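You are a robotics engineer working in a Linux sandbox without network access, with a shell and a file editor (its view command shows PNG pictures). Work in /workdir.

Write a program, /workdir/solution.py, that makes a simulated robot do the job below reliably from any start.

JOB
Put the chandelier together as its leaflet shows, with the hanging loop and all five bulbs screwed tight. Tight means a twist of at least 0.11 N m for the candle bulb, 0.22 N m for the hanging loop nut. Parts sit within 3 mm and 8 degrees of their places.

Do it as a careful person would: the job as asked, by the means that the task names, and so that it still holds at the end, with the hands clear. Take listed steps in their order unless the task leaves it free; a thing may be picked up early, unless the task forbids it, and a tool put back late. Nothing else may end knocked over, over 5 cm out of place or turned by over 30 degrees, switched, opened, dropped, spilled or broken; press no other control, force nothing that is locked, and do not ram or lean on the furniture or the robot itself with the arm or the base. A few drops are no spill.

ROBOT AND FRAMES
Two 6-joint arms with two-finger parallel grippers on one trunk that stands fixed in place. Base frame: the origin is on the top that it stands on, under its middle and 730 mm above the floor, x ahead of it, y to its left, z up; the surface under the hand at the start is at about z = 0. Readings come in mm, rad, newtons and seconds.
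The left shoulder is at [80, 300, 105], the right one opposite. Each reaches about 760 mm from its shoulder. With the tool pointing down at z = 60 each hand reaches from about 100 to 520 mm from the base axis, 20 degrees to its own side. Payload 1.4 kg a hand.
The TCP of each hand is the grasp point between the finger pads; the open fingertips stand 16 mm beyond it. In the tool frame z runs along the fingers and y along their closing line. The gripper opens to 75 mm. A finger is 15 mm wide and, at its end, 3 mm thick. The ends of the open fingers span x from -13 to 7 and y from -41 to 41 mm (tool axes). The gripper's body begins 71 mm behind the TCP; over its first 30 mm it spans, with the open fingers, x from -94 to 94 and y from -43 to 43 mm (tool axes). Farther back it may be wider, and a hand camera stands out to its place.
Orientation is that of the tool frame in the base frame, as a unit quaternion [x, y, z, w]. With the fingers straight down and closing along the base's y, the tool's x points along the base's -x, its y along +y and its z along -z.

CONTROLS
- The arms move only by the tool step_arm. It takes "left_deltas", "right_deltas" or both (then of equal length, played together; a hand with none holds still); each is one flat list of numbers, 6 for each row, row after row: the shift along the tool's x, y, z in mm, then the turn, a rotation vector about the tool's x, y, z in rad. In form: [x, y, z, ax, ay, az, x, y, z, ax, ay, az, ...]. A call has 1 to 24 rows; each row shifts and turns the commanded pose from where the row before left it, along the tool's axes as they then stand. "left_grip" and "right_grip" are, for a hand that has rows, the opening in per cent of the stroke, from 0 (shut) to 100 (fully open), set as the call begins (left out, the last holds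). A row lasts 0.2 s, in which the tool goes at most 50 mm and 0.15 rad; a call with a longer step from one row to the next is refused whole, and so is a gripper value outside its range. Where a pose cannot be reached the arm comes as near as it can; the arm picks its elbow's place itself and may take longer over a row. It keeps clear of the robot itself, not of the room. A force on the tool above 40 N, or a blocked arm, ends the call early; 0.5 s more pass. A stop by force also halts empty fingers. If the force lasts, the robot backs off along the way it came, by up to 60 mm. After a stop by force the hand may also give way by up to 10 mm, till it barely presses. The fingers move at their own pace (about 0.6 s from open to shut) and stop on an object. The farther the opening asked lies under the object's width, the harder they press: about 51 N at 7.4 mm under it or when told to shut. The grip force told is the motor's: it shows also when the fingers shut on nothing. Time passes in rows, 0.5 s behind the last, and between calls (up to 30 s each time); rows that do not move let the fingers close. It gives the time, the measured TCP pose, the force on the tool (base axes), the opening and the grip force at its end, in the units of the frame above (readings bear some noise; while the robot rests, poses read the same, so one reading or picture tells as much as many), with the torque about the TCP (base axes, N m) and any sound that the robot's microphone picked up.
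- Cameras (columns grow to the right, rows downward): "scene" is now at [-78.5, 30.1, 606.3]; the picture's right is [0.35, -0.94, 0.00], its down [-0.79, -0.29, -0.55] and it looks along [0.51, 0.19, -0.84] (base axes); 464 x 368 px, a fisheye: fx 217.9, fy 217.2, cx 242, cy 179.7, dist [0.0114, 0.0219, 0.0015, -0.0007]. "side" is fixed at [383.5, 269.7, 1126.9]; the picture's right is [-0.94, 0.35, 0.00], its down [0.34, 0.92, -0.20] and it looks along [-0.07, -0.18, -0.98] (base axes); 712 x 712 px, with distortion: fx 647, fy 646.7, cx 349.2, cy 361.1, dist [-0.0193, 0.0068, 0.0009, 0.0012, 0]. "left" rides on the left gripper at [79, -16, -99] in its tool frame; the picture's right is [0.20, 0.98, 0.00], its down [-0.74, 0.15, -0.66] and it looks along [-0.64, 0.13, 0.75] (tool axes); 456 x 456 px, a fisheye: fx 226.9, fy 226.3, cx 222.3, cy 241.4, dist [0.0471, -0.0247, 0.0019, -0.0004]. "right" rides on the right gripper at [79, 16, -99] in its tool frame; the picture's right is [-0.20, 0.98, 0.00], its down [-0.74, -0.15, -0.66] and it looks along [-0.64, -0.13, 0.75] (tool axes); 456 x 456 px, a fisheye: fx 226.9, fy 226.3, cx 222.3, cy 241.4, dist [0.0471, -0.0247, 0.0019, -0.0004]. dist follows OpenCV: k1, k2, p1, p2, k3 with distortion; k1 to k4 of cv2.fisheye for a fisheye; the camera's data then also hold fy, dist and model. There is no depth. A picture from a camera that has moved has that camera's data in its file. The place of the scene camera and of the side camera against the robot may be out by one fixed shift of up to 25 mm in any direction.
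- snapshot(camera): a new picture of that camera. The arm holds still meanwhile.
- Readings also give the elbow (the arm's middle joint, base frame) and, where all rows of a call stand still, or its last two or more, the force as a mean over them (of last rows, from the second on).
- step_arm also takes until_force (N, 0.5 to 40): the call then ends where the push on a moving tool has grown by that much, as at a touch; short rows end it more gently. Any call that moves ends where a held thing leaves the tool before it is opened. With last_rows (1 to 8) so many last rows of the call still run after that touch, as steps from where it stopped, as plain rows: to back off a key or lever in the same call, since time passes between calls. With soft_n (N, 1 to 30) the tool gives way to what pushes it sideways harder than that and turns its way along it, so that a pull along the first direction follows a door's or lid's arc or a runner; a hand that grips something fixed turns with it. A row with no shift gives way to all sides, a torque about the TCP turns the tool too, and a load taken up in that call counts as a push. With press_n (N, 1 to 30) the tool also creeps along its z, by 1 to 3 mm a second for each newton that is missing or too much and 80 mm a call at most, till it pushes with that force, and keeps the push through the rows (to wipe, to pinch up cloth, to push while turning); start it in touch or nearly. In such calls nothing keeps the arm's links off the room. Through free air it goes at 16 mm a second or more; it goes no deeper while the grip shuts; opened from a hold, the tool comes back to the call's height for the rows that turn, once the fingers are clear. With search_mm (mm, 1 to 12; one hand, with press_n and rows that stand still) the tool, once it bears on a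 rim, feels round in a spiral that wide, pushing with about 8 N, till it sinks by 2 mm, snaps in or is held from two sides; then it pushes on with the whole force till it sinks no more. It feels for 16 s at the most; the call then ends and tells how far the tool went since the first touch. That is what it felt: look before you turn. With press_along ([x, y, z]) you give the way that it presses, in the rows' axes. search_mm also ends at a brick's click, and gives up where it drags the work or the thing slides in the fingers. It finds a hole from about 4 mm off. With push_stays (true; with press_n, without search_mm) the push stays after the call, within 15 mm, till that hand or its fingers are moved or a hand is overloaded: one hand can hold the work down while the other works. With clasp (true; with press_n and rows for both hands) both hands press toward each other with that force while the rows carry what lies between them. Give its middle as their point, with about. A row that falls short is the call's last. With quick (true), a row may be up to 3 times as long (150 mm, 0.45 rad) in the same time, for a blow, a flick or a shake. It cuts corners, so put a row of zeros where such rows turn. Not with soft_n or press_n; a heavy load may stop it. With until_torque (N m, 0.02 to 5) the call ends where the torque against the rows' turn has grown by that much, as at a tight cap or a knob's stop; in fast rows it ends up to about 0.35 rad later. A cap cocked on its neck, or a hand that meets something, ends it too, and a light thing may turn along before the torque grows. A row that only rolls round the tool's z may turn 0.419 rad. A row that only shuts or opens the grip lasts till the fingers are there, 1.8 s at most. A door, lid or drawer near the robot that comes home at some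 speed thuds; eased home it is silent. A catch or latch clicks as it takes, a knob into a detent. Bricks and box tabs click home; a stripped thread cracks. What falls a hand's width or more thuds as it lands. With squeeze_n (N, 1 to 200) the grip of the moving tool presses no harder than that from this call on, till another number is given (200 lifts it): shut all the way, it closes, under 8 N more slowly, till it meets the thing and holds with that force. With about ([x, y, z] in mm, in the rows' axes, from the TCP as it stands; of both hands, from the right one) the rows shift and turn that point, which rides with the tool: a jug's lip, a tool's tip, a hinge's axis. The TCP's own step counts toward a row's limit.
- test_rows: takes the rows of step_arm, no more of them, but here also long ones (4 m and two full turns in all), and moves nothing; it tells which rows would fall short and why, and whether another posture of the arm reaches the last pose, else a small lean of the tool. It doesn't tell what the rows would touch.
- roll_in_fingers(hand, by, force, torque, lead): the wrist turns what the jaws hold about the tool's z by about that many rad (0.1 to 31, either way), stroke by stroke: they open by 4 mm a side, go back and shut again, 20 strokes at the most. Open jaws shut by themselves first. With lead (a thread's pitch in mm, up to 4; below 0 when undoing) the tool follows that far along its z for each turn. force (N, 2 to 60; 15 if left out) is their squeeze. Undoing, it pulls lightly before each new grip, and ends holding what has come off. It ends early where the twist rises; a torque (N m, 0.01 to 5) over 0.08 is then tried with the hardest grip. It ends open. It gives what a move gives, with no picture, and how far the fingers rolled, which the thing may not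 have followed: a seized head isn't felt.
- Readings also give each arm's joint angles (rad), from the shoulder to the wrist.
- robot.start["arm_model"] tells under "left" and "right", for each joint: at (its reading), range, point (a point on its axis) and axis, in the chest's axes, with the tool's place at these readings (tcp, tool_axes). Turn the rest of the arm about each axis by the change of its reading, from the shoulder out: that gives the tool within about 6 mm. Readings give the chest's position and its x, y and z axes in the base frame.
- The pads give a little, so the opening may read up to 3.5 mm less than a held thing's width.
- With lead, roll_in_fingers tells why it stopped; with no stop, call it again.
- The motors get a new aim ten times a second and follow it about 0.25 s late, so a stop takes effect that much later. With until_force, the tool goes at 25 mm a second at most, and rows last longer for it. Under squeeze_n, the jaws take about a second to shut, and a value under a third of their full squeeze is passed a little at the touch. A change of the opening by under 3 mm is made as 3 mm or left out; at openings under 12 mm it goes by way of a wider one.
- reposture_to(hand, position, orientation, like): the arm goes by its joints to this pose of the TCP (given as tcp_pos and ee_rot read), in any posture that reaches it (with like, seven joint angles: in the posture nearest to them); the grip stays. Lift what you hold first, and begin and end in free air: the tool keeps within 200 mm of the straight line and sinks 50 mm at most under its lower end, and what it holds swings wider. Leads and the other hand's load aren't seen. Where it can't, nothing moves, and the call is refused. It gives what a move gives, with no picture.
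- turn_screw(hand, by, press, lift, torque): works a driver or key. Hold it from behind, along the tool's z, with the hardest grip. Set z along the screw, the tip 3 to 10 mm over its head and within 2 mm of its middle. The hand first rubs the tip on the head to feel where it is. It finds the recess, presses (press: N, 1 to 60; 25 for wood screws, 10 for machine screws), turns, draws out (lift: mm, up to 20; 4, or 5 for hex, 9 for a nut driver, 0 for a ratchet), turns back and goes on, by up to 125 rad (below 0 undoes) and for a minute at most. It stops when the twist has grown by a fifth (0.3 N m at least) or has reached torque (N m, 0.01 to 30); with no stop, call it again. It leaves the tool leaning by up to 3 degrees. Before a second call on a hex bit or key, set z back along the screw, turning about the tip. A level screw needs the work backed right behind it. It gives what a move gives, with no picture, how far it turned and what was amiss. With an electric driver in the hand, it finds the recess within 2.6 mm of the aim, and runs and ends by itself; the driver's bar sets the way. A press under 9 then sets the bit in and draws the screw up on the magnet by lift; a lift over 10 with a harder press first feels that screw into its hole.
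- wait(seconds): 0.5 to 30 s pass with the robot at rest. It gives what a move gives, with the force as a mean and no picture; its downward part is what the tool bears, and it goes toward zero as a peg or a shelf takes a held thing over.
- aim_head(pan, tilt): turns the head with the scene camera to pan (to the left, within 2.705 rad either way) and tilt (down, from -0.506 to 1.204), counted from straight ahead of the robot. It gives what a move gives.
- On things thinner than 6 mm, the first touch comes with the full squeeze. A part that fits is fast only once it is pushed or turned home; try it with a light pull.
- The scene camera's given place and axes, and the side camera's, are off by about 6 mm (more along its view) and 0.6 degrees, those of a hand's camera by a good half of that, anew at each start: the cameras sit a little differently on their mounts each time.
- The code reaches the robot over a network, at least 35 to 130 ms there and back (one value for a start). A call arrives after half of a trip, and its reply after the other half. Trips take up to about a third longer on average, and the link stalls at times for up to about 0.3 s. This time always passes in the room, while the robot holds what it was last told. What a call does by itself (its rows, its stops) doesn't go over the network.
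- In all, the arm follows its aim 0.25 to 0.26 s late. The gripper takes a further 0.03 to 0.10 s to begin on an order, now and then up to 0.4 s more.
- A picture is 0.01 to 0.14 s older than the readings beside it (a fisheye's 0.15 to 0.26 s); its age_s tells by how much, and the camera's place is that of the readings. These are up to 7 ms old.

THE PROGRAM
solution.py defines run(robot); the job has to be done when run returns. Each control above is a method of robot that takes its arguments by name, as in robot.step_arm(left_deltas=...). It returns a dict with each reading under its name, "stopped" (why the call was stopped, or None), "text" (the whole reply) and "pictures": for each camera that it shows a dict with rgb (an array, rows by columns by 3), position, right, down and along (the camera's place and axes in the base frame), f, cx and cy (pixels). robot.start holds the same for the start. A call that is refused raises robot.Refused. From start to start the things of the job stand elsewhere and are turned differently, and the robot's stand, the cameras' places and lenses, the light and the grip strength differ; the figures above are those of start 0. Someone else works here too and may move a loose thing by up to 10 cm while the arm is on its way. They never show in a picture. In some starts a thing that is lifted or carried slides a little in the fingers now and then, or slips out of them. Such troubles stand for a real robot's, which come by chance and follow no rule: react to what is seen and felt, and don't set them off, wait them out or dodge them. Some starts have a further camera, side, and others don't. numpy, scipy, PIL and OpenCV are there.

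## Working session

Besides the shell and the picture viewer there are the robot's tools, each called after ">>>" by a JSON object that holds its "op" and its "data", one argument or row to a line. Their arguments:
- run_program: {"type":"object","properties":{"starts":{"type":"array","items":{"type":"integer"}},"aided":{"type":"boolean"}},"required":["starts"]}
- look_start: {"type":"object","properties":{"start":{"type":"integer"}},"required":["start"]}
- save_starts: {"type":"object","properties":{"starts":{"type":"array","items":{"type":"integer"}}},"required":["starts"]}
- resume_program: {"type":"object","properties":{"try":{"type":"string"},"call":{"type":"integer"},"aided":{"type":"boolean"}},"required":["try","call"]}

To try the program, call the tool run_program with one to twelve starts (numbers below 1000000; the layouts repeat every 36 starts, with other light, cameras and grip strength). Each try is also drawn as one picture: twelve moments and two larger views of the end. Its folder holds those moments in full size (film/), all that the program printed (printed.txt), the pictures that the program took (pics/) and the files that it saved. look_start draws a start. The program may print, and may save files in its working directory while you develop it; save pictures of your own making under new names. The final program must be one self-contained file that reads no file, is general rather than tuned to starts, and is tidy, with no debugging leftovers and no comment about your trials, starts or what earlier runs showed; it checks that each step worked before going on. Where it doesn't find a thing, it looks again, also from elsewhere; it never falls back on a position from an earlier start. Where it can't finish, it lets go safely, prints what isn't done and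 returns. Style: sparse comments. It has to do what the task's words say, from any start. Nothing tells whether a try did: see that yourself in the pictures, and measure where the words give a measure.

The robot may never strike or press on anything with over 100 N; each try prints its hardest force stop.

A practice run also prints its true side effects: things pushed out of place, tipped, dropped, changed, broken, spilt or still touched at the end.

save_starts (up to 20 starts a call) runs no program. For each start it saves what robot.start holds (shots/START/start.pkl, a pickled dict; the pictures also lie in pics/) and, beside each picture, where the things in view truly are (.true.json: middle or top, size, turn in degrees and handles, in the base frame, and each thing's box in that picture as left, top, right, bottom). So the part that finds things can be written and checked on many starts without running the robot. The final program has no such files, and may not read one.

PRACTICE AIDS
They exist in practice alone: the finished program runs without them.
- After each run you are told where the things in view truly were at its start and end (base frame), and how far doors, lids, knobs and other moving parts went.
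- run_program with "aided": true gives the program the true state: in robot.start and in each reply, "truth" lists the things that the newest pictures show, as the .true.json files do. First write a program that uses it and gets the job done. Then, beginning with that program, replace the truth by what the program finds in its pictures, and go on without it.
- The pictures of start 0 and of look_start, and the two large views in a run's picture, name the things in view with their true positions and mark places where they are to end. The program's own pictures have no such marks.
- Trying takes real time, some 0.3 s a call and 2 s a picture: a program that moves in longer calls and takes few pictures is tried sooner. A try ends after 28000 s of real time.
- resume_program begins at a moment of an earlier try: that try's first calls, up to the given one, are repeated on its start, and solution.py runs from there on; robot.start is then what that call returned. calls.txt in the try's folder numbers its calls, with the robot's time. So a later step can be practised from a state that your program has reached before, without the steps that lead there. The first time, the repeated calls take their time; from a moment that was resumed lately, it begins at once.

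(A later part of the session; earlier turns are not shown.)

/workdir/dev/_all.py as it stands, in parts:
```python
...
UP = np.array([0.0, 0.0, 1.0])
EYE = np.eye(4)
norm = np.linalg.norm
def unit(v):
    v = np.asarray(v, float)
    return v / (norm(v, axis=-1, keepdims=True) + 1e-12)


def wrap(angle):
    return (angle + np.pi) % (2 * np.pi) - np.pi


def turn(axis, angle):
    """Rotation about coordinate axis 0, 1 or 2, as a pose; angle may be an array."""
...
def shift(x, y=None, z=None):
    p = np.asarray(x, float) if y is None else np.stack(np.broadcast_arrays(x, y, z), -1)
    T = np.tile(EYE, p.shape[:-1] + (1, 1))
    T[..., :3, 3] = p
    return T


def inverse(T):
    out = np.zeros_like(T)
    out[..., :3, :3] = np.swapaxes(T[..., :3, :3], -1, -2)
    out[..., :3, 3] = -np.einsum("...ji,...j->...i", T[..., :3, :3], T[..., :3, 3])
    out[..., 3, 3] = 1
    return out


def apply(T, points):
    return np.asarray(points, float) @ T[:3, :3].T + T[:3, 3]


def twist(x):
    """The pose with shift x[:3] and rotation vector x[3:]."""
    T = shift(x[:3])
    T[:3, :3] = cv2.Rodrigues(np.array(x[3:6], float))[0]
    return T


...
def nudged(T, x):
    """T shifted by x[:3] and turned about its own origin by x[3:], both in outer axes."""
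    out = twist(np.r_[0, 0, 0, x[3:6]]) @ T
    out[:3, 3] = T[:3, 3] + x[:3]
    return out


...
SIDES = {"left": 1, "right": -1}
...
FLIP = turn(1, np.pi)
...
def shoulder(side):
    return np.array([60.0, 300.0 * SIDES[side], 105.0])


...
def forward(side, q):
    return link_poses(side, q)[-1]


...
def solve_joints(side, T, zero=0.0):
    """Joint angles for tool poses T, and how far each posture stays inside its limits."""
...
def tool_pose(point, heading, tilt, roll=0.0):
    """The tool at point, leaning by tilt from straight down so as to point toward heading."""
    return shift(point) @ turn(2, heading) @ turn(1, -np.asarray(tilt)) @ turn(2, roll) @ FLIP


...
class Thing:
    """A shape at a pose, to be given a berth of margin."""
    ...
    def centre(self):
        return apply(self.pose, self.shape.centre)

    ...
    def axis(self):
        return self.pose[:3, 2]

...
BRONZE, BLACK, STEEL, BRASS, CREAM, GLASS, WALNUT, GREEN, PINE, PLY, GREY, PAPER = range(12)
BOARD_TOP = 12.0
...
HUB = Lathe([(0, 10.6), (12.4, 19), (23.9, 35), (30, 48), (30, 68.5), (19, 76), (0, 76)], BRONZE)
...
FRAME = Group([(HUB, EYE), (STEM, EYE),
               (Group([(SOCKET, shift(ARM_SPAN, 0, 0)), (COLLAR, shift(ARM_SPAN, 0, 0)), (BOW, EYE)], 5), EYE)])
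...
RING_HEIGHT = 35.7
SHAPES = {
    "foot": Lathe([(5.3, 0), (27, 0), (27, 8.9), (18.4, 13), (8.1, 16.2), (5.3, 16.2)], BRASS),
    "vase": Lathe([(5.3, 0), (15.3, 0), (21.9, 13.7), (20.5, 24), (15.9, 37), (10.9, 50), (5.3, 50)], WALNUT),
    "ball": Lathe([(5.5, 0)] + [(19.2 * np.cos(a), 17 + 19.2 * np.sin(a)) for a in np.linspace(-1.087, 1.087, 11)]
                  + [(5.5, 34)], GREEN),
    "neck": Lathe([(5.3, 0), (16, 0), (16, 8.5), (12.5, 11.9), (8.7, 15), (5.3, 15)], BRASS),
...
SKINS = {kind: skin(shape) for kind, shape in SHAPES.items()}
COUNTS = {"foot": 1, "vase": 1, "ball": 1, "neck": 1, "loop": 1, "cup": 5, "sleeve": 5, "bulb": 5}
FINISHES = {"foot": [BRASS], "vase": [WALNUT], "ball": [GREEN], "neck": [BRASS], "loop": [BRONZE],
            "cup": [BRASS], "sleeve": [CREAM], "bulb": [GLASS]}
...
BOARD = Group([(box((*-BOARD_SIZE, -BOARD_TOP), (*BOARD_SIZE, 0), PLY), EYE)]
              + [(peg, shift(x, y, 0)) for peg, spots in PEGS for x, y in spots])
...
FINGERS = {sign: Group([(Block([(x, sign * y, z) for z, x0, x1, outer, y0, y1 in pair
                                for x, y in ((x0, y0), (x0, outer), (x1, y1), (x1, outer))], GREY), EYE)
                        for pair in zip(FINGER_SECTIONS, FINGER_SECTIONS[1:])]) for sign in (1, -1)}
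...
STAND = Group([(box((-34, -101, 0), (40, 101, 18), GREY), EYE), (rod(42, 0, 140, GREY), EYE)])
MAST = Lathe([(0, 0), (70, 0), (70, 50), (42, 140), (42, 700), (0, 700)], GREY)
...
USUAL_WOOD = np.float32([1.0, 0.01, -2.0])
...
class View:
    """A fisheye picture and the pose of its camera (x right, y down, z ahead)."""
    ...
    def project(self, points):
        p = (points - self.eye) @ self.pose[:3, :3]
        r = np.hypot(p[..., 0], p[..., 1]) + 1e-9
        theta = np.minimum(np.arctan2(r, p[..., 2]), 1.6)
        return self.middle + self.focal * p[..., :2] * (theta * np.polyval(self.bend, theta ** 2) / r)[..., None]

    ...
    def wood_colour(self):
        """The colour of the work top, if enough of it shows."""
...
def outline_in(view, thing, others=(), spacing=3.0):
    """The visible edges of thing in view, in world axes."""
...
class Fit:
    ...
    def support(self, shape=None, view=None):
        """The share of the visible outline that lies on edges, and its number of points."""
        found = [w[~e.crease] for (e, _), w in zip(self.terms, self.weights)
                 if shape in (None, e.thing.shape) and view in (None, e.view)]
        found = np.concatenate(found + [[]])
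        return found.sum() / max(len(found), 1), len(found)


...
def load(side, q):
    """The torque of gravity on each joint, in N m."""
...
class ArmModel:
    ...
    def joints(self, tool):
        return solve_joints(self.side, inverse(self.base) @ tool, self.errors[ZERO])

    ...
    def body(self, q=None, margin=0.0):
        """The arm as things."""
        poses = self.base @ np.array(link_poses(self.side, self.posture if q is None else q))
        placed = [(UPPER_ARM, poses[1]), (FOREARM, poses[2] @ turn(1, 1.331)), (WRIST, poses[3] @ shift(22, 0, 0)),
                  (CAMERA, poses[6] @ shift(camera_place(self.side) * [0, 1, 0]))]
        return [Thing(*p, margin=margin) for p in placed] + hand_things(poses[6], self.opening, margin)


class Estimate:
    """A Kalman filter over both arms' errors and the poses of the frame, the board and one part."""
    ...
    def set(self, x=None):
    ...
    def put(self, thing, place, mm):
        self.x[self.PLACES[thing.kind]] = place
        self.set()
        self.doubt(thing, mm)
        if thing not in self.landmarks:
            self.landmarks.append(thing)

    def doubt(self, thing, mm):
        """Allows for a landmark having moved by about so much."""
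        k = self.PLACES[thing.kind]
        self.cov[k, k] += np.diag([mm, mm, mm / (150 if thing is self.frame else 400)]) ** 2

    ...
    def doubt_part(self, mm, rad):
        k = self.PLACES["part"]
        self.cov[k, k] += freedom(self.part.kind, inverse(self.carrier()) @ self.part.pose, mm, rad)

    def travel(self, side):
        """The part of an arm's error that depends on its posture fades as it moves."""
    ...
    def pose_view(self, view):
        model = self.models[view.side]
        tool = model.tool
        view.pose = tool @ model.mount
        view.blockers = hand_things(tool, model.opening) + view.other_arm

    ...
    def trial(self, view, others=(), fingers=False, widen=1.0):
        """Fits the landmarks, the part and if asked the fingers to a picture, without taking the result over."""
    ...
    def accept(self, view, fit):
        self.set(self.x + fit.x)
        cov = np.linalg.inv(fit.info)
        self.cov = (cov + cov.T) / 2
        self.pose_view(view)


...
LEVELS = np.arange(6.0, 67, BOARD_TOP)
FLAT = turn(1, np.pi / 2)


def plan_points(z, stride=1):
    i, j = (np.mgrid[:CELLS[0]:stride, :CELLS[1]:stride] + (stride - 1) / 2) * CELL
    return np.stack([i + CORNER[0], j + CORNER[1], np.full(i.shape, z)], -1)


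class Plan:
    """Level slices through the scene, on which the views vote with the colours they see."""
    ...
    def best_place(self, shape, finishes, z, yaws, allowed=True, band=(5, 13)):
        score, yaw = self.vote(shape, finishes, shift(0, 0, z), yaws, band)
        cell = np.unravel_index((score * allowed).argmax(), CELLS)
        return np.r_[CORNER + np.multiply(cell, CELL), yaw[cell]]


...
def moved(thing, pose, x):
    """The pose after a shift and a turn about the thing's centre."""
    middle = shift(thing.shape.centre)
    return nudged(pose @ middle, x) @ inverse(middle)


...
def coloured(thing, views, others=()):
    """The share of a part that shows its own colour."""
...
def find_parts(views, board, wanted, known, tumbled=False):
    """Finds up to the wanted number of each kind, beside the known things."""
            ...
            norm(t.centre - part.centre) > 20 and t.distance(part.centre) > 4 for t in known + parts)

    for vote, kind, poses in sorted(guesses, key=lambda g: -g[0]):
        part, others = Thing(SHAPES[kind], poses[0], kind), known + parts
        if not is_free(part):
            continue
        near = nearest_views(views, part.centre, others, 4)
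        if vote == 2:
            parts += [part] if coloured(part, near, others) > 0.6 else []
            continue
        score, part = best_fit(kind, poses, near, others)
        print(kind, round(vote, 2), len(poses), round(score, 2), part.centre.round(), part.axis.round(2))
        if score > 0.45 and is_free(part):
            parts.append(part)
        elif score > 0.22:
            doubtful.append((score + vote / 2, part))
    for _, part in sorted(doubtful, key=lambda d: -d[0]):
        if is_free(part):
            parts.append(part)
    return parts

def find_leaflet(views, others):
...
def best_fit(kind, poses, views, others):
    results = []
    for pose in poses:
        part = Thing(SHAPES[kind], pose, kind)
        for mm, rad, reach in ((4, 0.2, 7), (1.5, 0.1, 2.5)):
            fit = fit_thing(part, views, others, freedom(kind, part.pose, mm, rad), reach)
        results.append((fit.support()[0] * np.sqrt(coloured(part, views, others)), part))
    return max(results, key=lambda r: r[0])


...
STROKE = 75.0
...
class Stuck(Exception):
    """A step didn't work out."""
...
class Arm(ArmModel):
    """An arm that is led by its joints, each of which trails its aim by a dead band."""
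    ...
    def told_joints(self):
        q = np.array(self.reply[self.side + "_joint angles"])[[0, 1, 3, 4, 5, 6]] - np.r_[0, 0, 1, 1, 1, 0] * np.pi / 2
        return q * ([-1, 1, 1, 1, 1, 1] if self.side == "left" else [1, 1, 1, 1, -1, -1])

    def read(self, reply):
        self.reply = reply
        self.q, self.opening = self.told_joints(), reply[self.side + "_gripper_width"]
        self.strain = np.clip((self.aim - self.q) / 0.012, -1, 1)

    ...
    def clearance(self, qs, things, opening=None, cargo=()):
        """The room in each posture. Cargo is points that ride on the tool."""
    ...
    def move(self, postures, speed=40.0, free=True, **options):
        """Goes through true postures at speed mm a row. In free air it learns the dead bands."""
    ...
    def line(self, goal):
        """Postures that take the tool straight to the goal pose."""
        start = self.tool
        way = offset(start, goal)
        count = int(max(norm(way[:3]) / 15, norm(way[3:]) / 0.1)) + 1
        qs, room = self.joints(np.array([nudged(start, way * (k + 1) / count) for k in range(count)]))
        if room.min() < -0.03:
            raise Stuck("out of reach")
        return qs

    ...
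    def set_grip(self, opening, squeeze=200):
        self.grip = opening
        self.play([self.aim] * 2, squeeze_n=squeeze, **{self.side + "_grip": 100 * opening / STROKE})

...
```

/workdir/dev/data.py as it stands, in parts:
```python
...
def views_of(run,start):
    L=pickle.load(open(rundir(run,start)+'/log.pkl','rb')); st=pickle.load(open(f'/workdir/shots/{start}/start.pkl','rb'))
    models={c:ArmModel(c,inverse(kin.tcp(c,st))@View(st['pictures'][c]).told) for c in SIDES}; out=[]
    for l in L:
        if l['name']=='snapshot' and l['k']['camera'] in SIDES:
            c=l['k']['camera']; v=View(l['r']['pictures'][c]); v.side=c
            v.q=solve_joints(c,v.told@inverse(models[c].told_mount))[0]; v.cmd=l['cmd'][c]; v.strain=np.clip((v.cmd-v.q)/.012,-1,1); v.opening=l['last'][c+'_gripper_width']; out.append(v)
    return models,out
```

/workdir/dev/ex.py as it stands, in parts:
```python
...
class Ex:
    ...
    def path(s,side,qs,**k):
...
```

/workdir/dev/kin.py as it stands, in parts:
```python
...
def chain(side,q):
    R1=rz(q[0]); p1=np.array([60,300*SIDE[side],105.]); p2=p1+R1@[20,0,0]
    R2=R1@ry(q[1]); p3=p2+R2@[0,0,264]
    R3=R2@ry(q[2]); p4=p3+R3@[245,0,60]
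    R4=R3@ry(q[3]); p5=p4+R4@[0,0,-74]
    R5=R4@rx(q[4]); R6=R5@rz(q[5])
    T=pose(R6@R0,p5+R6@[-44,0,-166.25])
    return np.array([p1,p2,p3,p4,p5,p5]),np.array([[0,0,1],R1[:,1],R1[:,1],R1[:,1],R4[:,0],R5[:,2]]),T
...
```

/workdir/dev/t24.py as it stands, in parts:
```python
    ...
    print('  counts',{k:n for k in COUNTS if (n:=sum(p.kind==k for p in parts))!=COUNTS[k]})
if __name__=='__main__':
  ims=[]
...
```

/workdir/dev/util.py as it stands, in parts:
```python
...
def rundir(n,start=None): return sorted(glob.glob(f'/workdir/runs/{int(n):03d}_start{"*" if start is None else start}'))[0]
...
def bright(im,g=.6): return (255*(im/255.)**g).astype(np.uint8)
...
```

```bash
cd /workdir && sed -i 's/self.play(\[self.aim\] \* 2, squeeze_n/self.play([self.aim], squeeze_n/' src/g_arm.py && cat > src/h_plan.py <<'EOF'


# ---------------------------------------------------------------- choosing grips

# Per kind: the heights at which the pads may close on it, its width there, and the squeeze.
HOLDS = {"foot": ([7], 54, 18), "vase": ([15], 43.8, 15), "ball": ([17], 38.4, 15), "neck": ([6.5], 32, 15),
         "loop": ([RING_HEIGHT], 37.2, 20), "cup": ([9.5], 52, 10), "sleeve": ([12, 28, 44], 25, 9),
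         "bulb": ([43], 35, 18)}
PADS = [((-4, 0, 2), 0), ((-1.5, 0, 8), 0.3), ((2, 0, 12.5), 0.9)]
TILTS = np.radians(np.arange(-120, 121, 7.5))
HEADING_STEP = np.pi / 18
HEADINGS = turn(2, np.arange(36) * HEADING_STEP)
SCREWED = ("loop", "bulb")


class Grips:
    """The ways to hold a kind of part, as tool poses in the part's frame before it is turned about its axis."""

    def __init__(self, kind):
        heights, self.width, self.squeeze = HOLDS[kind]
        ways = list(itertools.product(heights, PADS, TILTS))
        self.poses = np.array([tool_pose((0, 0, h), 0, tilt) @ shift(-np.array(pad)) for h, (pad, _), tilt in ways])
        self.costs = np.array([cost for _, (_, cost), _ in ways])
        self.openings = [min(self.width + extra, STROKE) for extra in (16, 8)]
        self.sides = np.arange(36) % 18 == 9 if kind == "loop" else np.ones(36, bool)


GRIPS = {kind: Grips(kind) for kind in SHAPES}


def effort(arm, tools, things, opening, wanted=True):
    """The cost of each tool pose: infinite if out of reach or blocked, nought if there is room to spare."""
    qs, room = arm.joints(tools)
    ok = (room > 0.04) & (tools[..., 2, 3] > 5) & wanted
    cost = np.full(room.shape, np.inf)
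    gap = arm.clearance(qs[ok], things, opening)
    cramped = np.maximum(opening_room(opening) - gap, 0) ** 2 / 8
    cost[ok] = np.where(gap > 0.8, cramped + np.maximum(0.22 - room[ok], 0) ** 2 * 100, np.inf)
    return cost


def opening_room(opening):
    return 7.0


def flips(part):
    """The poses that a part may be taken to have."""
    if part.kind not in ("sleeve", "ball"):
        return [part.pose]
    middle = shift(part.shape.centre)
    return [part.pose, part.pose @ middle @ FLIP @ inverse(middle)]


class Seat:
    """Where a part goes: its pose when home, and how far above that it first meets the frame."""

    def __init__(self, kind, frame, x, y, z, mouth):
        self.kind, self.frame, self.local, self.depth = kind, frame, shift(x, y, z), mouth - z

    def pose(self, height=0.0):
        return self.frame.pose @ self.local @ shift(0, 0, height)

    @property
    def mouth(self):
        return self.pose(self.depth)


HOVER = 9.0


def swing_counts(free):
    """For each heading, how many steps the tool can turn clockwise from it."""
    count, run = np.zeros(free.shape, int), free
    for k in range(1, 22):
        run = run & np.roll(free, k, -1)
        count += run
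    return count


def seat_efforts(arm, seat, holds, things):
    """For each hold and heading: the cost of putting the part on, and the height at which to let go."""
    opening = GRIPS[seat.kind].openings[-1]
    turned = HEADINGS @ holds[:, None]
    cost = effort(arm, seat.pose(seat.depth + HOVER) @ turned, things, opening)
    if seat.kind in SCREWED:
        lower = effort(arm, seat.pose(seat.depth - 3) @ turned, things, opening, cost < np.inf)
        swing = swing_counts(lower < 4)
        short = np.where(swing >= 3, np.maximum(10 - swing, 0) ** 2 / 10, np.inf)
        return np.maximum(cost, lower) + short, np.full(cost.shape, seat.depth - 3)
    best, release = np.full(cost.shape, np.inf), np.zeros(cost.shape)
    for height in np.linspace(seat.depth - 12, 0, int(seat.depth / 12) + 1):
        cost = np.maximum(cost, effort(arm, seat.pose(height) @ turned, things, opening, cost < best))
        total = cost + (height / 25) ** 2
        release[total < best] = height
        best = np.minimum(best, total)
    return best, release


def pick_efforts(arm, part, pose, things, wanted):
    """For each grip and side: the cost of taking the part so, and the opening to come with."""
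    grips = GRIPS[part.kind]
    tools = pose @ HEADINGS @ grips.poses[:, None]
    wanted = wanted[:, None] & grips.sides
    costs = np.array([effort(arm, tools, things, opening, wanted) for opening in grips.openings])
    return costs.min(0) + grips.costs[:, None], np.array(grips.openings)[costs.argmin(0)]


def way_out(arm, tool, things, opening, cargo=(), lengths=(6, 14, 26, 42)):
    """The direction in which the tool best leaves this pose, and the room on that way."""
    back = -tool[:3, 2]
    ways = np.vstack([UP, unit(UP + back), back, *(unit(HEADINGS[::3, :3, 0] + UP * rise) for rise in (1.7, 0.35))])
    qs, room = arm.joints(shift(ways[:, None] * np.array(lengths)[:, None]) @ tool)
    gap = arm.clearance(qs, things, opening, cargo).reshape(room.shape)
    gap = np.where(room > 0.02, np.minimum(gap, 5), -9).min(1)
    best = (gap - 0.02 * np.arange(len(ways))).argmax()
    return ways[best], gap[best]


class Pick:
    """A way to take a part up."""

    def __init__(self, cost, arm, part, hold, opening):
        self.cost, self.arm, self.part, self.hold, self.opening = cost, arm, part, hold, opening

    @property
    def tool(self):
        return self.part.pose @ self.hold

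    def find_ways(self, things):
        """Works out the ways in and out; tells whether there are any."""
        self.way_in, room_in = way_out(self.arm, self.tool, things, self.opening)
        cargo = apply(inverse(self.hold), SKINS[self.part.kind])
        others = [t for t in things if t is not self.part]
        self.way_up, room_up = way_out(self.arm, self.tool, others, GRIPS[self.part.kind].width, cargo)
        return room_in > 0.3 and room_up > -1


def best_pick(arm, part, things, onward):
    """The cheapest pick, given the onward cost of each grip; None if there is none."""
    options = []
    for pose in flips(part):
        cost, opening = pick_efforts(arm, part, pose, things, onward < np.inf)
        cost += onward[:, None]
        for g, side in zip(*np.unravel_index(np.argsort(cost, None)[:12], cost.shape)):
            if cost[g, side] < np.inf:
                hold = inverse(part.pose) @ pose @ HEADINGS[side] @ GRIPS[part.kind].poses[g]
                options.append(Pick(cost[g, side], arm, part, hold, opening[g, side]))
    return next((p for p in sorted(options, key=lambda p: p.cost) if p.find_ways(things)), None)
EOF
cat > src/i_job.py <<'EOF'


# ---------------------------------------------------------------- the job

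# Survey poses: reach from the shoulder, bearing toward the middle, height, tilt, roll and turn of the lean.
HIGH_VIEWS = [(230, 45, 290, 42, 0, 0), (330, 15, 300, 50, 0, 30), (330, 15, 300, 50, 75, 0), (260, 70, 290, 45, -57, -25)]
LOW_VIEWS = [(200, 60, 175, 12, 0, 0), (200, 20, 170, 5, 0, 0), (200, -20, 170, 5, 0, 0), (200, -55, 170, 5, 0, 0),
             (350, -20, 180, 18, 0, 0), (350, 10, 200, 25, 0, 0), (400, -10, 200, 30, 86, 0), (280, 10, 200, 20, -86, 0)]
PARKED = (220, -15, 280, 42, 0, 0)


def survey_pose(side, reach, bearing, height, tilt, roll, lean):
    bearing, roll, lean = -SIDES[side] * np.radians([bearing, roll, lean])
    point = shoulder(side) * [1, 1, 0] + [reach * np.cos(bearing), reach * np.sin(bearing), height]
    return tool_pose(point, bearing + lean, np.radians(tilt), roll)


class Bench:
    """What the robot knows of the work top, and how it looks and gets about there."""

    def __init__(self, robot):
        self.arms = {side: Arm(robot, side) for side in SIDES}
        self.est = Estimate(self.arms)
        self.frame, self.board = self.est.frame, self.est.board
        self.loose, self.furniture = [], []
        self.robot_things = [Thing(MAST, EYE, margin=8)] + [
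            Thing(STAND, shift(shoulder(side) * [1, 1, 0]), margin=3) for side in SIDES]

    def other(self, arm):
        return self.arms["left" if arm.side == "right" else "right"]

    def things(self, arm=None, without=None):
        """All that an arm has to keep clear of."""
        out = self.robot_things + self.furniture + self.loose + list(self.est.mounted)
        if self.frame in self.est.landmarks:
            out.append(self.frame)
        if self.board in self.est.landmarks:
            out += [Thing(shape, self.board.pose @ T, margin=0.0 if k else -1.5) for k, (shape, T, _) in enumerate(BOARD.members)]
        if arm:
            out += self.other(arm).body(margin=22)
        return [t for t in out if t is not without]

    def cargo(self, arm):
        part = self.est.part
        return apply(inverse(arm.tool) @ part.pose, SKINS[part.kind][::2]) if self.est.holder == arm.side else ()

    def go(self, arm, tool, opening=None):
        """Takes the tool to a pose round all that is in the way."""
        goal, room = arm.joints(tool)
        if room < 0:
            raise Stuck("out of reach")
        route = arm.route(goal, self.things(arm), self.cargo(arm), opening)
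        if route is None and self.park(self.other(arm)):
            route = arm.route(goal, self.things(arm), self.cargo(arm), opening)
        if route is None:
            raise Stuck("no free way")
        options = {} if opening is None else {arm.side + "_grip": 100 * opening / STROKE}
        if not arm.move(route, 30 if self.est.holder == arm.side else 42, **options):
            raise Stuck("the arm was stopped")
        self.est.set()

    def park(self, arm):
        """Tells whether the arm moved."""
        goal = arm.joints(survey_pose(arm.side, *PARKED))[0]
        route = abs(goal - arm.posture).max() > 0.15 and arm.route(goal, self.things(arm), self.cargo(arm))
        return bool(route) and arm.move(route)

    def snap(self, arm):
        view = arm.snap()
        view.other_arm = self.other(arm).body()
        self.est.travel(arm.side)
        self.est.pose_view(view)
        if len(arm.woods) < 12 and (wood := view.wood_colour()) is not None:
            arm.woods.append(wood)
        view.wood = np.median(arm.woods, 0) if arm.woods else USUAL_WOOD
        return view

    def track(self, view, fingers=False):
        """Takes in a picture. Tells whether it shows the followed part where it was thought to be."""
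        est, others = self.est, self.loose + self.furniture

        def lacks(fit, shape, least, points):
            share, count = fit.support(shape)
            return share < least and count > points

        fit = est.trial(view, others, fingers)
        if lacks(fit, FRAME, 0.42, 100) or lacks(fit, BOARD, 0.2, 150):
            before = est.x.copy(), est.cov.copy()
            for remedy in range(3):
                est.doubt(self.frame, 10 * (remedy == 1))
                if remedy == 2:
                    self.seek_frame(view)
                again = est.trial(view, others, fingers, 4 if remedy == 0 else 1)
                note("retry", remedy, fit.support(FRAME), again.support(FRAME), fit.support(BOARD), again.support(BOARD))
                if again.support(FRAME)[0] > 0.45 or again.support()[0] > fit.support()[0] + 0.15:
                    fit = again
                    break
            else:
                est.cov = before[1]
                est.set(before[0])
                est.pose_view(view)
                return False
        seen = est.part is not None and not lacks(fit, est.part.shape, 0.3, -1)
        if est.part and lacks(fit, est.part.shape, 0.3, 25):
            before = est.cov.copy()
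            est.doubt_part(5, 0.25)
            again = est.trial(view, others, fingers)
            note("retry part", fit.support(est.part.shape), again.support(est.part.shape))
            seen = not lacks(again, est.part.shape, 0.33, 25)
            if not seen:
                est.cov = before
                return False
            fit = again
        est.accept(view, fit)
        record(self, view, fit)
        return seen

    def look(self, arm):
        return self.track(self.snap(arm))

    def seek_frame(self, view):
        plan = Plan([view], np.array([18.0, 45, 75, 110, 140]))
        spots = plan_points(0)
        allowed = (spots[..., 0] > 170) & (spots[..., 0] < 620) & (abs(spots[..., 1]) < 380)
        place = plan.best_place(FRAME, [BRONZE, BLACK], BOARD_TOP, np.arange(18) * np.pi / 45, allowed, (8, 20))
        if self.frame in self.est.landmarks:
            known = self.est.x[Estimate.PLACES["frame"]][2]
            place[2] = known + wrap((place[2] - known) * 5) / 5
        self.est.put(self.frame, place, 20)

    def survey_views(self, poses):
        for arm in self.arms.values():
            for pose in poses:
                tool = survey_pose(arm.side, *pose)
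                q, room = arm.joints(tool)
                if room > 0.01 and arm.clearance(q, self.things(arm), STROKE)[0] > 20:
                    self.go(arm, tool, STROKE)
                    yield self.snap(arm)
            self.park(arm)

    def recall(self, views):
        """Goes through earlier pictures again."""
        now = {side: (arm.q, arm.strain, arm.opening) for side, arm in self.arms.items()}
        for view in views:
            arm = self.arms[view.side]
            arm.q, arm.strain, arm.opening = view.state
            view.wood = np.median(arm.woods, 0)
            self.est.travel(view.side)
            self.track(view, True)
        for side, arm in self.arms.items():
            arm.q, arm.strain, arm.opening = now[side]
            self.est.travel(side)

    def survey(self):
        """Calibrates the arms on the frame and the board, and finds the parts."""
        for arm in self.arms.values():
            raised = arm.joints(shift(0, 0, 25) @ arm.tool)[0]
            arm.move([raised, arm.joints(survey_pose(arm.side, *PARKED))[0]])
        views = []
        for view in itertools.chain(self.survey_views(HIGH_VIEWS), self.survey_views(LOW_VIEWS)):
            if not views:
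                self.seek_frame(view)
            self.track(view, True)
            views.append(view)
        self.furniture = [find_leaflet(views, [self.frame])]
        self.furniture[0].margin = 10
        plan = Plan(views, np.array([24.0]), [self.frame])
        near = norm(plan_points(0) - self.frame.pose[:3, 3], axis=-1) < 200
        self.est.put(self.board, plan.best_place(BOARD, [PINE], BOARD_TOP, np.linspace(-0.3, 0.3, 31), near), 4)
        self.recall(views)
        self.loose = find_parts(views, self.board, COUNTS, [self.frame, *self.furniture])
        return views
EOF
cat > dev/hooks.py <<'EOF'
# development hooks: appended after the source
import pickle,io,time,os,sys
np.set_printoptions(precision=2,suppress=True,linewidth=170)
LOG=dict(calls=0,views=0,clock=0,t0=time.process_time())
def note(*a):
    def f(x):
        if isinstance(x,(float,np.floating)): return '%.2f'%x
        if isinstance(x,tuple): return '('+' '.join(map(f,x))+')'
        return str(x)
    print(f"[{LOG['calls']} {LOG['clock']:.0f}s]",*map(f,a),flush=True)
def _static():
    out={}
    def add(name,s):
        out[name]=s
        if isinstance(s,Group):
            for i,(m,_,_) in enumerate(s.members): add(f'{name}.{i}',m)
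    for k,v in list(globals().items()):
        if isinstance(v,(Lathe,Tube,Block,Group)) and k.isupper(): add(k,v)
    for k,v in SHAPES.items(): add('S'+k,v)
    for k,v in FINGERS.items(): add(f'F{k}',v)
    return out
STATIC=_static(); IDS={id(v):k for k,v in STATIC.items()}
class _P(pickle.Pickler):
    def persistent_id(s,o):
        if isinstance(o,Proxy): return 'robot'
        if isinstance(o,type) and globals().get(o.__name__) is o and o.__module__==Thing.__module__: return 'C:'+o.__name__
        return IDS.get(id(o))
def dump(o,path):
    with open(path,'wb') as f: _P(f).dump(o)
def undump(path,robot=None):
    class U(pickle.Unpickler):
        def persistent_load(s,k): return robot if k=='robot' else globals()[k[2:]] if k.startswith('C:') else STATIC[k]
    with open(path,'rb') as f: return U(f).load()
def slim(view):
    v=View.__new__(View); v.__dict__={k:x for k,x in view.__dict__.items() if k!='chances'}; return v
def record(bench,view,fit):
    if not LOG.get('save'): return
    est=bench.est; LOG['views']+=1; n=LOG['calls']
    v=slim(view); v.rgb=cv2.imencode('.png',view.rgb)[1]
    sup={k:fit.support(s) for k,s in (('frame',FRAME),('board',BOARD),('part',est.part.shape if est.part else HUB))}
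    with open('views.pkl','ab') as f: _P(f).dump(dict(n=n,view=v,part=est.part,frame=est.frame,mounted=list(est.mounted),loose=bench.loose,sup=sup,x=est.x))
class Proxy:
    def __init__(s,robot): s._r=robot; s.start=robot.start; s.Refused=robot.Refused
    def __getattr__(s,name):
        f=getattr(s._r,name)
        def call(**k):
            r=f(**k); LOG['calls']+=1; LOG['clock']=r.get('clock',LOG['clock'])
            if r.get('stopped'): note('STOPPED',name,r['stopped'])
            if 'ound' in r.get('text','') and 'sound' in r['text'].lower(): note('SOUND',r.get('sound'),[l for l in r['text'].splitlines() if 'sound' in l.lower()])
            return r
        return call
def checkpoint(job,label=''):
    for a in job.arms.values(): a.reply={k:v for k,v in a.reply.items() if k!='pictures'}
    dump(job,f"ck_{LOG['calls']}.pkl"); note('checkpoint',label,'cpu %.0f'%(time.process_time()-LOG['t0']))
def resume(robot,run,call):
    LOG['calls']=call; return undump(f'/workdir/runs/{run}/ck_{call}.pkl',robot)
EOF
cat > dev/sol.py <<'EOF'
import glob,pickle,sys,time
sys.path.insert(0,'/workdir/dev')
_src=''.join(open(f).read() for f in sorted(glob.glob('/workdir/src/*.py')))+'\n'+open('/workdir/dev/hooks.py').read()
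open('/workdir/dev/_all.py','w').write(_src)
exec(compile(_src,'/workdir/dev/_all.py','exec'))
from util import montage,bright,rundir,log
np.set_printoptions(precision=2,suppress=True,linewidth=170)
def draw(view,things,centre=None,half=None,size=450,others=(),gamma=.7,flip=True,spacing=3.0,colours=None):
    if centre is None: c=np.array([228.,228]); half=228
    else:
        c=view.project(np.asarray(centre,float)); half=half/norm(centre-view.eye)*227
    s=size/(2*half); sg=-1 if flip else 1
    M=np.array([[sg*s,0,size/2-sg*s*c[0]],[0,sg*s,size/2-sg*s*c[1]]])
    im=bright(cv2.warpAffine(view.rgb,M,(size,size),flags=cv2.INTER_CUBIC),gamma)
    for k,t in enumerate(things):
        p,n,cr,f=outline_in(view,t,others,spacing)
        for u,x in zip(view.project(p)@M[:,:2].T+M[:,2],cr):
            cv2.circle(im,tuple(np.rint(u*8).astype(int)),8 if size>1.5*2*half else 4,(colours[k] if colours else (0,255,255) if x else (255,0,0)),-1,cv2.LINE_AA,3)
    return im
def records(run,start=None):
    out=[]
    with open(rundir(run,start)+'/views.pkl','rb') as f:
        class U(pickle.Unpickler):
            def persistent_load(s,k): return globals()[k[2:]] if k.startswith('C:') else STATIC[k]
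        while True:
            try: out.append(U(f).load())
            except EOFError: return out
def opened(r):
    v=r['view']
    if v.rgb.ndim<3: v.rgb=cv2.imdecode(v.rgb,1)
    return v
EOF
cat > dev/mk.sh <<'EOF'
#!/bin/sh
# dev build: source + hooks + the given run() file
cd /workdir && cat src/*.py dev/hooks.py "$1" > solution.py && python3 -m py_compile solution.py && rm -rf __pycache__
EOF
chmod +x dev/mk.sh
cat > dev/r_survey.py <<'EOF'
def run(robot):
    robot=Proxy(robot); LOG['save']=True
    b=Bench(robot); b.survey()
    note({k:n for k in COUNTS if (n:=sum(p.kind==k for p in b.loose))!=COUNTS[k]},b.est.x[72:78])
    checkpoint(b)
EOF
python3 - <<'EOF'
s=open('/workdir/src/f_search.py').read()
s=s.replace("coloured(part, near, others) > 0.6","coloured(part, near, others) > 0.4")
s=s.replace("""        print(kind, round(vote, 2), len(poses), round(score, 2), part.centre.round(), part.axis.round(2))\n""","")
s=s.replace('''    results = []
    for pose in poses:
        part = Thing(SHAPES[kind], pose, kind)
        for mm, rad, reach in ((4, 0.2, 7), (1.5, 0.1, 2.5)):''','''    results, middle = [], shift(SHAPES[kind].centre)
    if kind in ("bulb", "vase"):
        poses = poses + [nudged(T @ middle, np.r_[0, 0, 0, 0, 0, np.pi]) @ inverse(middle) for T in poses if T[2, 2] < 0.5]
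    for pose in poses:
        part = Thing(SHAPES[kind], pose, kind)
        for mm, rad, reach in ((4, 0.3 if FINISHES[kind] == [BRASS] else 0.2, 7), (1.5, 0.12, 2.5)):''')
s=s.replace("FLAT = turn(1, np.pi / 2)\n","")
open('/workdir/src/f_search.py','w').write(s)
s=open('/workdir/src/h_plan.py').read()
s=s.replace('''def opening_room(opening):
    return 7.0


''','').replace("opening_room(opening)","7")
open('/workdir/src/h_plan.py','w').write(s)
EOF
dev/mk.sh dev/r_survey.py
cat > dev/fake.py <<'EOF'
# replays nothing: a kinematic stand-in to shake out errors before a real try
from sol import *
import kin
class Fake:
    class Refused(Exception): pass
    def __init__(s,start):
        s.start=pickle.load(open(f'/workdir/shots/{start}/start.pkl','rb')); s.T={c:forward(c,kin.joints(c,s.start)) for c in SIDES}; s.w={c:75. for c in SIDES}; s.t=0
    def reply(s):
        r=dict(stopped=None,clock=s.t,text='')
        for c in SIDES:
            q=solve_joints(c,s.T[c])[0]*([-1,1,1,1,1,1] if c=='left' else [1,1,1,1,-1,-1])+np.r_[0,0,1,1,1,0]*np.pi/2
            r[c+'_joint angles']=np.insert(q,2,0); r[c+'_gripper_width']=s.w[c]
        return r
    def step_arm(s,**k):
        for c in SIDES:
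            rows=np.reshape(k.get(c+'_deltas',[]),(-1,6)); assert len(rows)<=24
            for r in rows:
                assert norm(r[:3])<=50 and norm(r[3:])<=.15,r
                s.T[c]=s.T[c]@twist(r); s.t+=.2
        s.t+=.6; return s.reply()
if __name__=='__main__':
    f=Fake(0); b=Bench(f); b.snap=lambda arm:arm.side
    for arm in b.arms.values(): arm.move([arm.joints(shift(0,0,25)@arm.tool)[0],arm.joints(survey_pose(arm.side,*PARKED))[0]])
    t=time.time(); print(list(b.survey_views(HIGH_VIEWS))); b.est.put(b.frame,[385,90,0],1); print(list(b.survey_views(LOW_VIEWS)),f.t,time.time()-t)
EOF
cd dev && python3 fake.py
```

```text
['left', 'left', 'left', 'right', 'right', 'right']
['left', 'left', 'left', 'left', 'left', 'left', 'left', 'left', 'right', 'right', 'right', 'right', 'right', 'right', 'right', 'right'] 81.20000000000047 0.464552640914917
```

```bash
cd /workdir && ls -la . src dev && wc -l src/*.py
```

```text
.:
total 116
drwxr-xr-x  9 agent agent  4096 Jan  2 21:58 .
drwxr-xr-x 22 root  root   4096 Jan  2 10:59 ..
drwxr-xr-x  3 agent agent  4096 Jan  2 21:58 dev
drwxr-xr-x  2 agent agent  4096 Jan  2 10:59 pics
drwxr-xr-x 17 agent agent  4096 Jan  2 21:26 runs
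drwxr-xr-x 42 agent agent  4096 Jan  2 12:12 shots
-rw-r--r--  1 agent agent 77007 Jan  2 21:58 solution.py
drwxr-xr-x  2 agent agent  4096 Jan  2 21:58 src
drwxr-xr-x  3 agent agent  4096 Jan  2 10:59 start0
drwxr-xr-x  2 agent agent  4096 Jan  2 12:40 view

dev:
total 256
drwxr-xr-x 3 agent agent  4096 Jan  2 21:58 .
drwxr-xr-x 9 agent agent  4096 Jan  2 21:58 ..
drwxr-xr-x 2 agent agent  4096 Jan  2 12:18 __pycache__
-rw-r--r-- 1 agent agent 76804 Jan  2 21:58 _all.py
-rw-r--r-- 1 agent agent  4980 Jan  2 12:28 ba.py
-rw-r--r-- 1 agent agent  1063 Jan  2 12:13 cam.py
-rw-r--r-- 1 agent agent   868 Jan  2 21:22 data.py
-rw-r--r-- 1 agent agent  2369 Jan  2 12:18 ex.py
-rw-r--r-- 1 agent agent  1309 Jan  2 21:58 fake.py
-rw-r--r-- 1 agent agent  2528 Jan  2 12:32 fiterr.py
-rw-r--r-- 1 agent agent  2874 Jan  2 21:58 hooks.py
-rw-r--r-- 1 agent agent  2156 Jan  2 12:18 kin.py
-rwxr-xr-x 1 agent agent   180 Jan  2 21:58 mk.sh
-rw-r--r-- 1 agent agent   792 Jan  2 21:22 plot.py
-rw-r--r-- 1 agent agent   204 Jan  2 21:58 r_survey.py
-rw-r--r-- 1 agent agent  3288 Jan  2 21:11 shapefit.py
-rw-r--r-- 1 agent agent  1584 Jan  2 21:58 sol.py
-rw-r--r-- 1 agent agent   373 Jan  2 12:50 t1.py
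-rw-r--r-- 1 agent agent   786 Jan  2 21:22 t10.py
-rw-r--r-- 1 agent agent   991 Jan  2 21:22 t11.py
-rw-r--r-- 1 agent agent  1621 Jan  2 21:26 t12.py
-rw-r--r-- 1 agent agent  1536 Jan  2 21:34 t13.py
-rw-r--r-- 1 agent agent  4749 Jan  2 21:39 t14.py
-rw-r--r-- 1 agent agent   528 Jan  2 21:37 t15.py
-rw-r--r-- 1 agent agent   110 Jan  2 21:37 t16.py
-rw-r--r-- 1 agent agent   623 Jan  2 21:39 t17.py
-rw-r--r-- 1 agent agent   769 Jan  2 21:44 t18.py
-rw-r--r-- 1 agent agent  1010 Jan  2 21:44 t19.py
-rw-r--r-- 1 agent agent   185 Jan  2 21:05 t2.py
-rw-r--r-- 1 agent agent  3398 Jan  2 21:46 t20.py
-rw-r--r-- 1 agent agent   738 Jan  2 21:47 t21.py
-rw-r--r-- 1 agent agent  1859 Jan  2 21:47 t22.py
-rw-r--r-- 1 agent agent   998 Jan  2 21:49 t23.py
-rw-r--r-- 1 agent agent  1051 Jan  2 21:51 t24.py
-rw-r--r-- 1 agent agent   638 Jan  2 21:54 t25.py
-rw-r--r-- 1 agent agent  1198 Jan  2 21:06 t3.py
-rw-r--r-- 1 agent agent  2255 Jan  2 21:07 t4.py
-rw-r--r-- 1 agent agent   521 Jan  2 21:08 t5.py
-rw-r--r-- 1 agent agent   613 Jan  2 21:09 t6.py
-rw-r--r-- 1 agent agent  1032 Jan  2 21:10 t7.py
-rw-r--r-- 1 agent agent  1551 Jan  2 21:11 t8.py
-rw-r--r-- 1 agent agent  1995 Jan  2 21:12 t9.py
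-rw-r--r-- 1 agent agent   808 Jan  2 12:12 truth.py
-rw-r--r-- 1 agent agent  3223 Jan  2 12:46 util.py

src:
total 100
drwxr-xr-x 2 agent agent  4096 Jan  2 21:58 .
drwxr-xr-x 9 agent agent  4096 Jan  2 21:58 ..
-rw-r--r-- 1 agent agent  4961 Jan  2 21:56 a_geometry.py
-rw-r--r-- 1 agent agent 10233 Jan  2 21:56 b_shapes.py
-rw-r--r-- 1 agent agent  5971 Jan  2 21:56 c_parts.py
-rw-r--r-- 1 agent agent 10497 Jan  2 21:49 d_vision.py
-rw-r--r-- 1 agent agent  8579 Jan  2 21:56 e_model.py
-rw-r--r-- 1 agent agent  9734 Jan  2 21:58 f_search.py
-rw-r--r-- 1 agent agent  9622 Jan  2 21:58 g_arm.py
-rw-r--r-- 1 agent agent  6324 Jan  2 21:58 h_plan.py
-rw-r--r-- 1 agent agent  8008 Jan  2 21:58 i_job.py
  161 src/a_geometry.py
  229 src/b_shapes.py
   93 src/c_parts.py
  212 src/d_vision.py
  202 src/e_model.py
  207 src/f_search.py
  196 src/g_arm.py
  144 src/h_plan.py
  172 src/i_job.py
 1616 total
```

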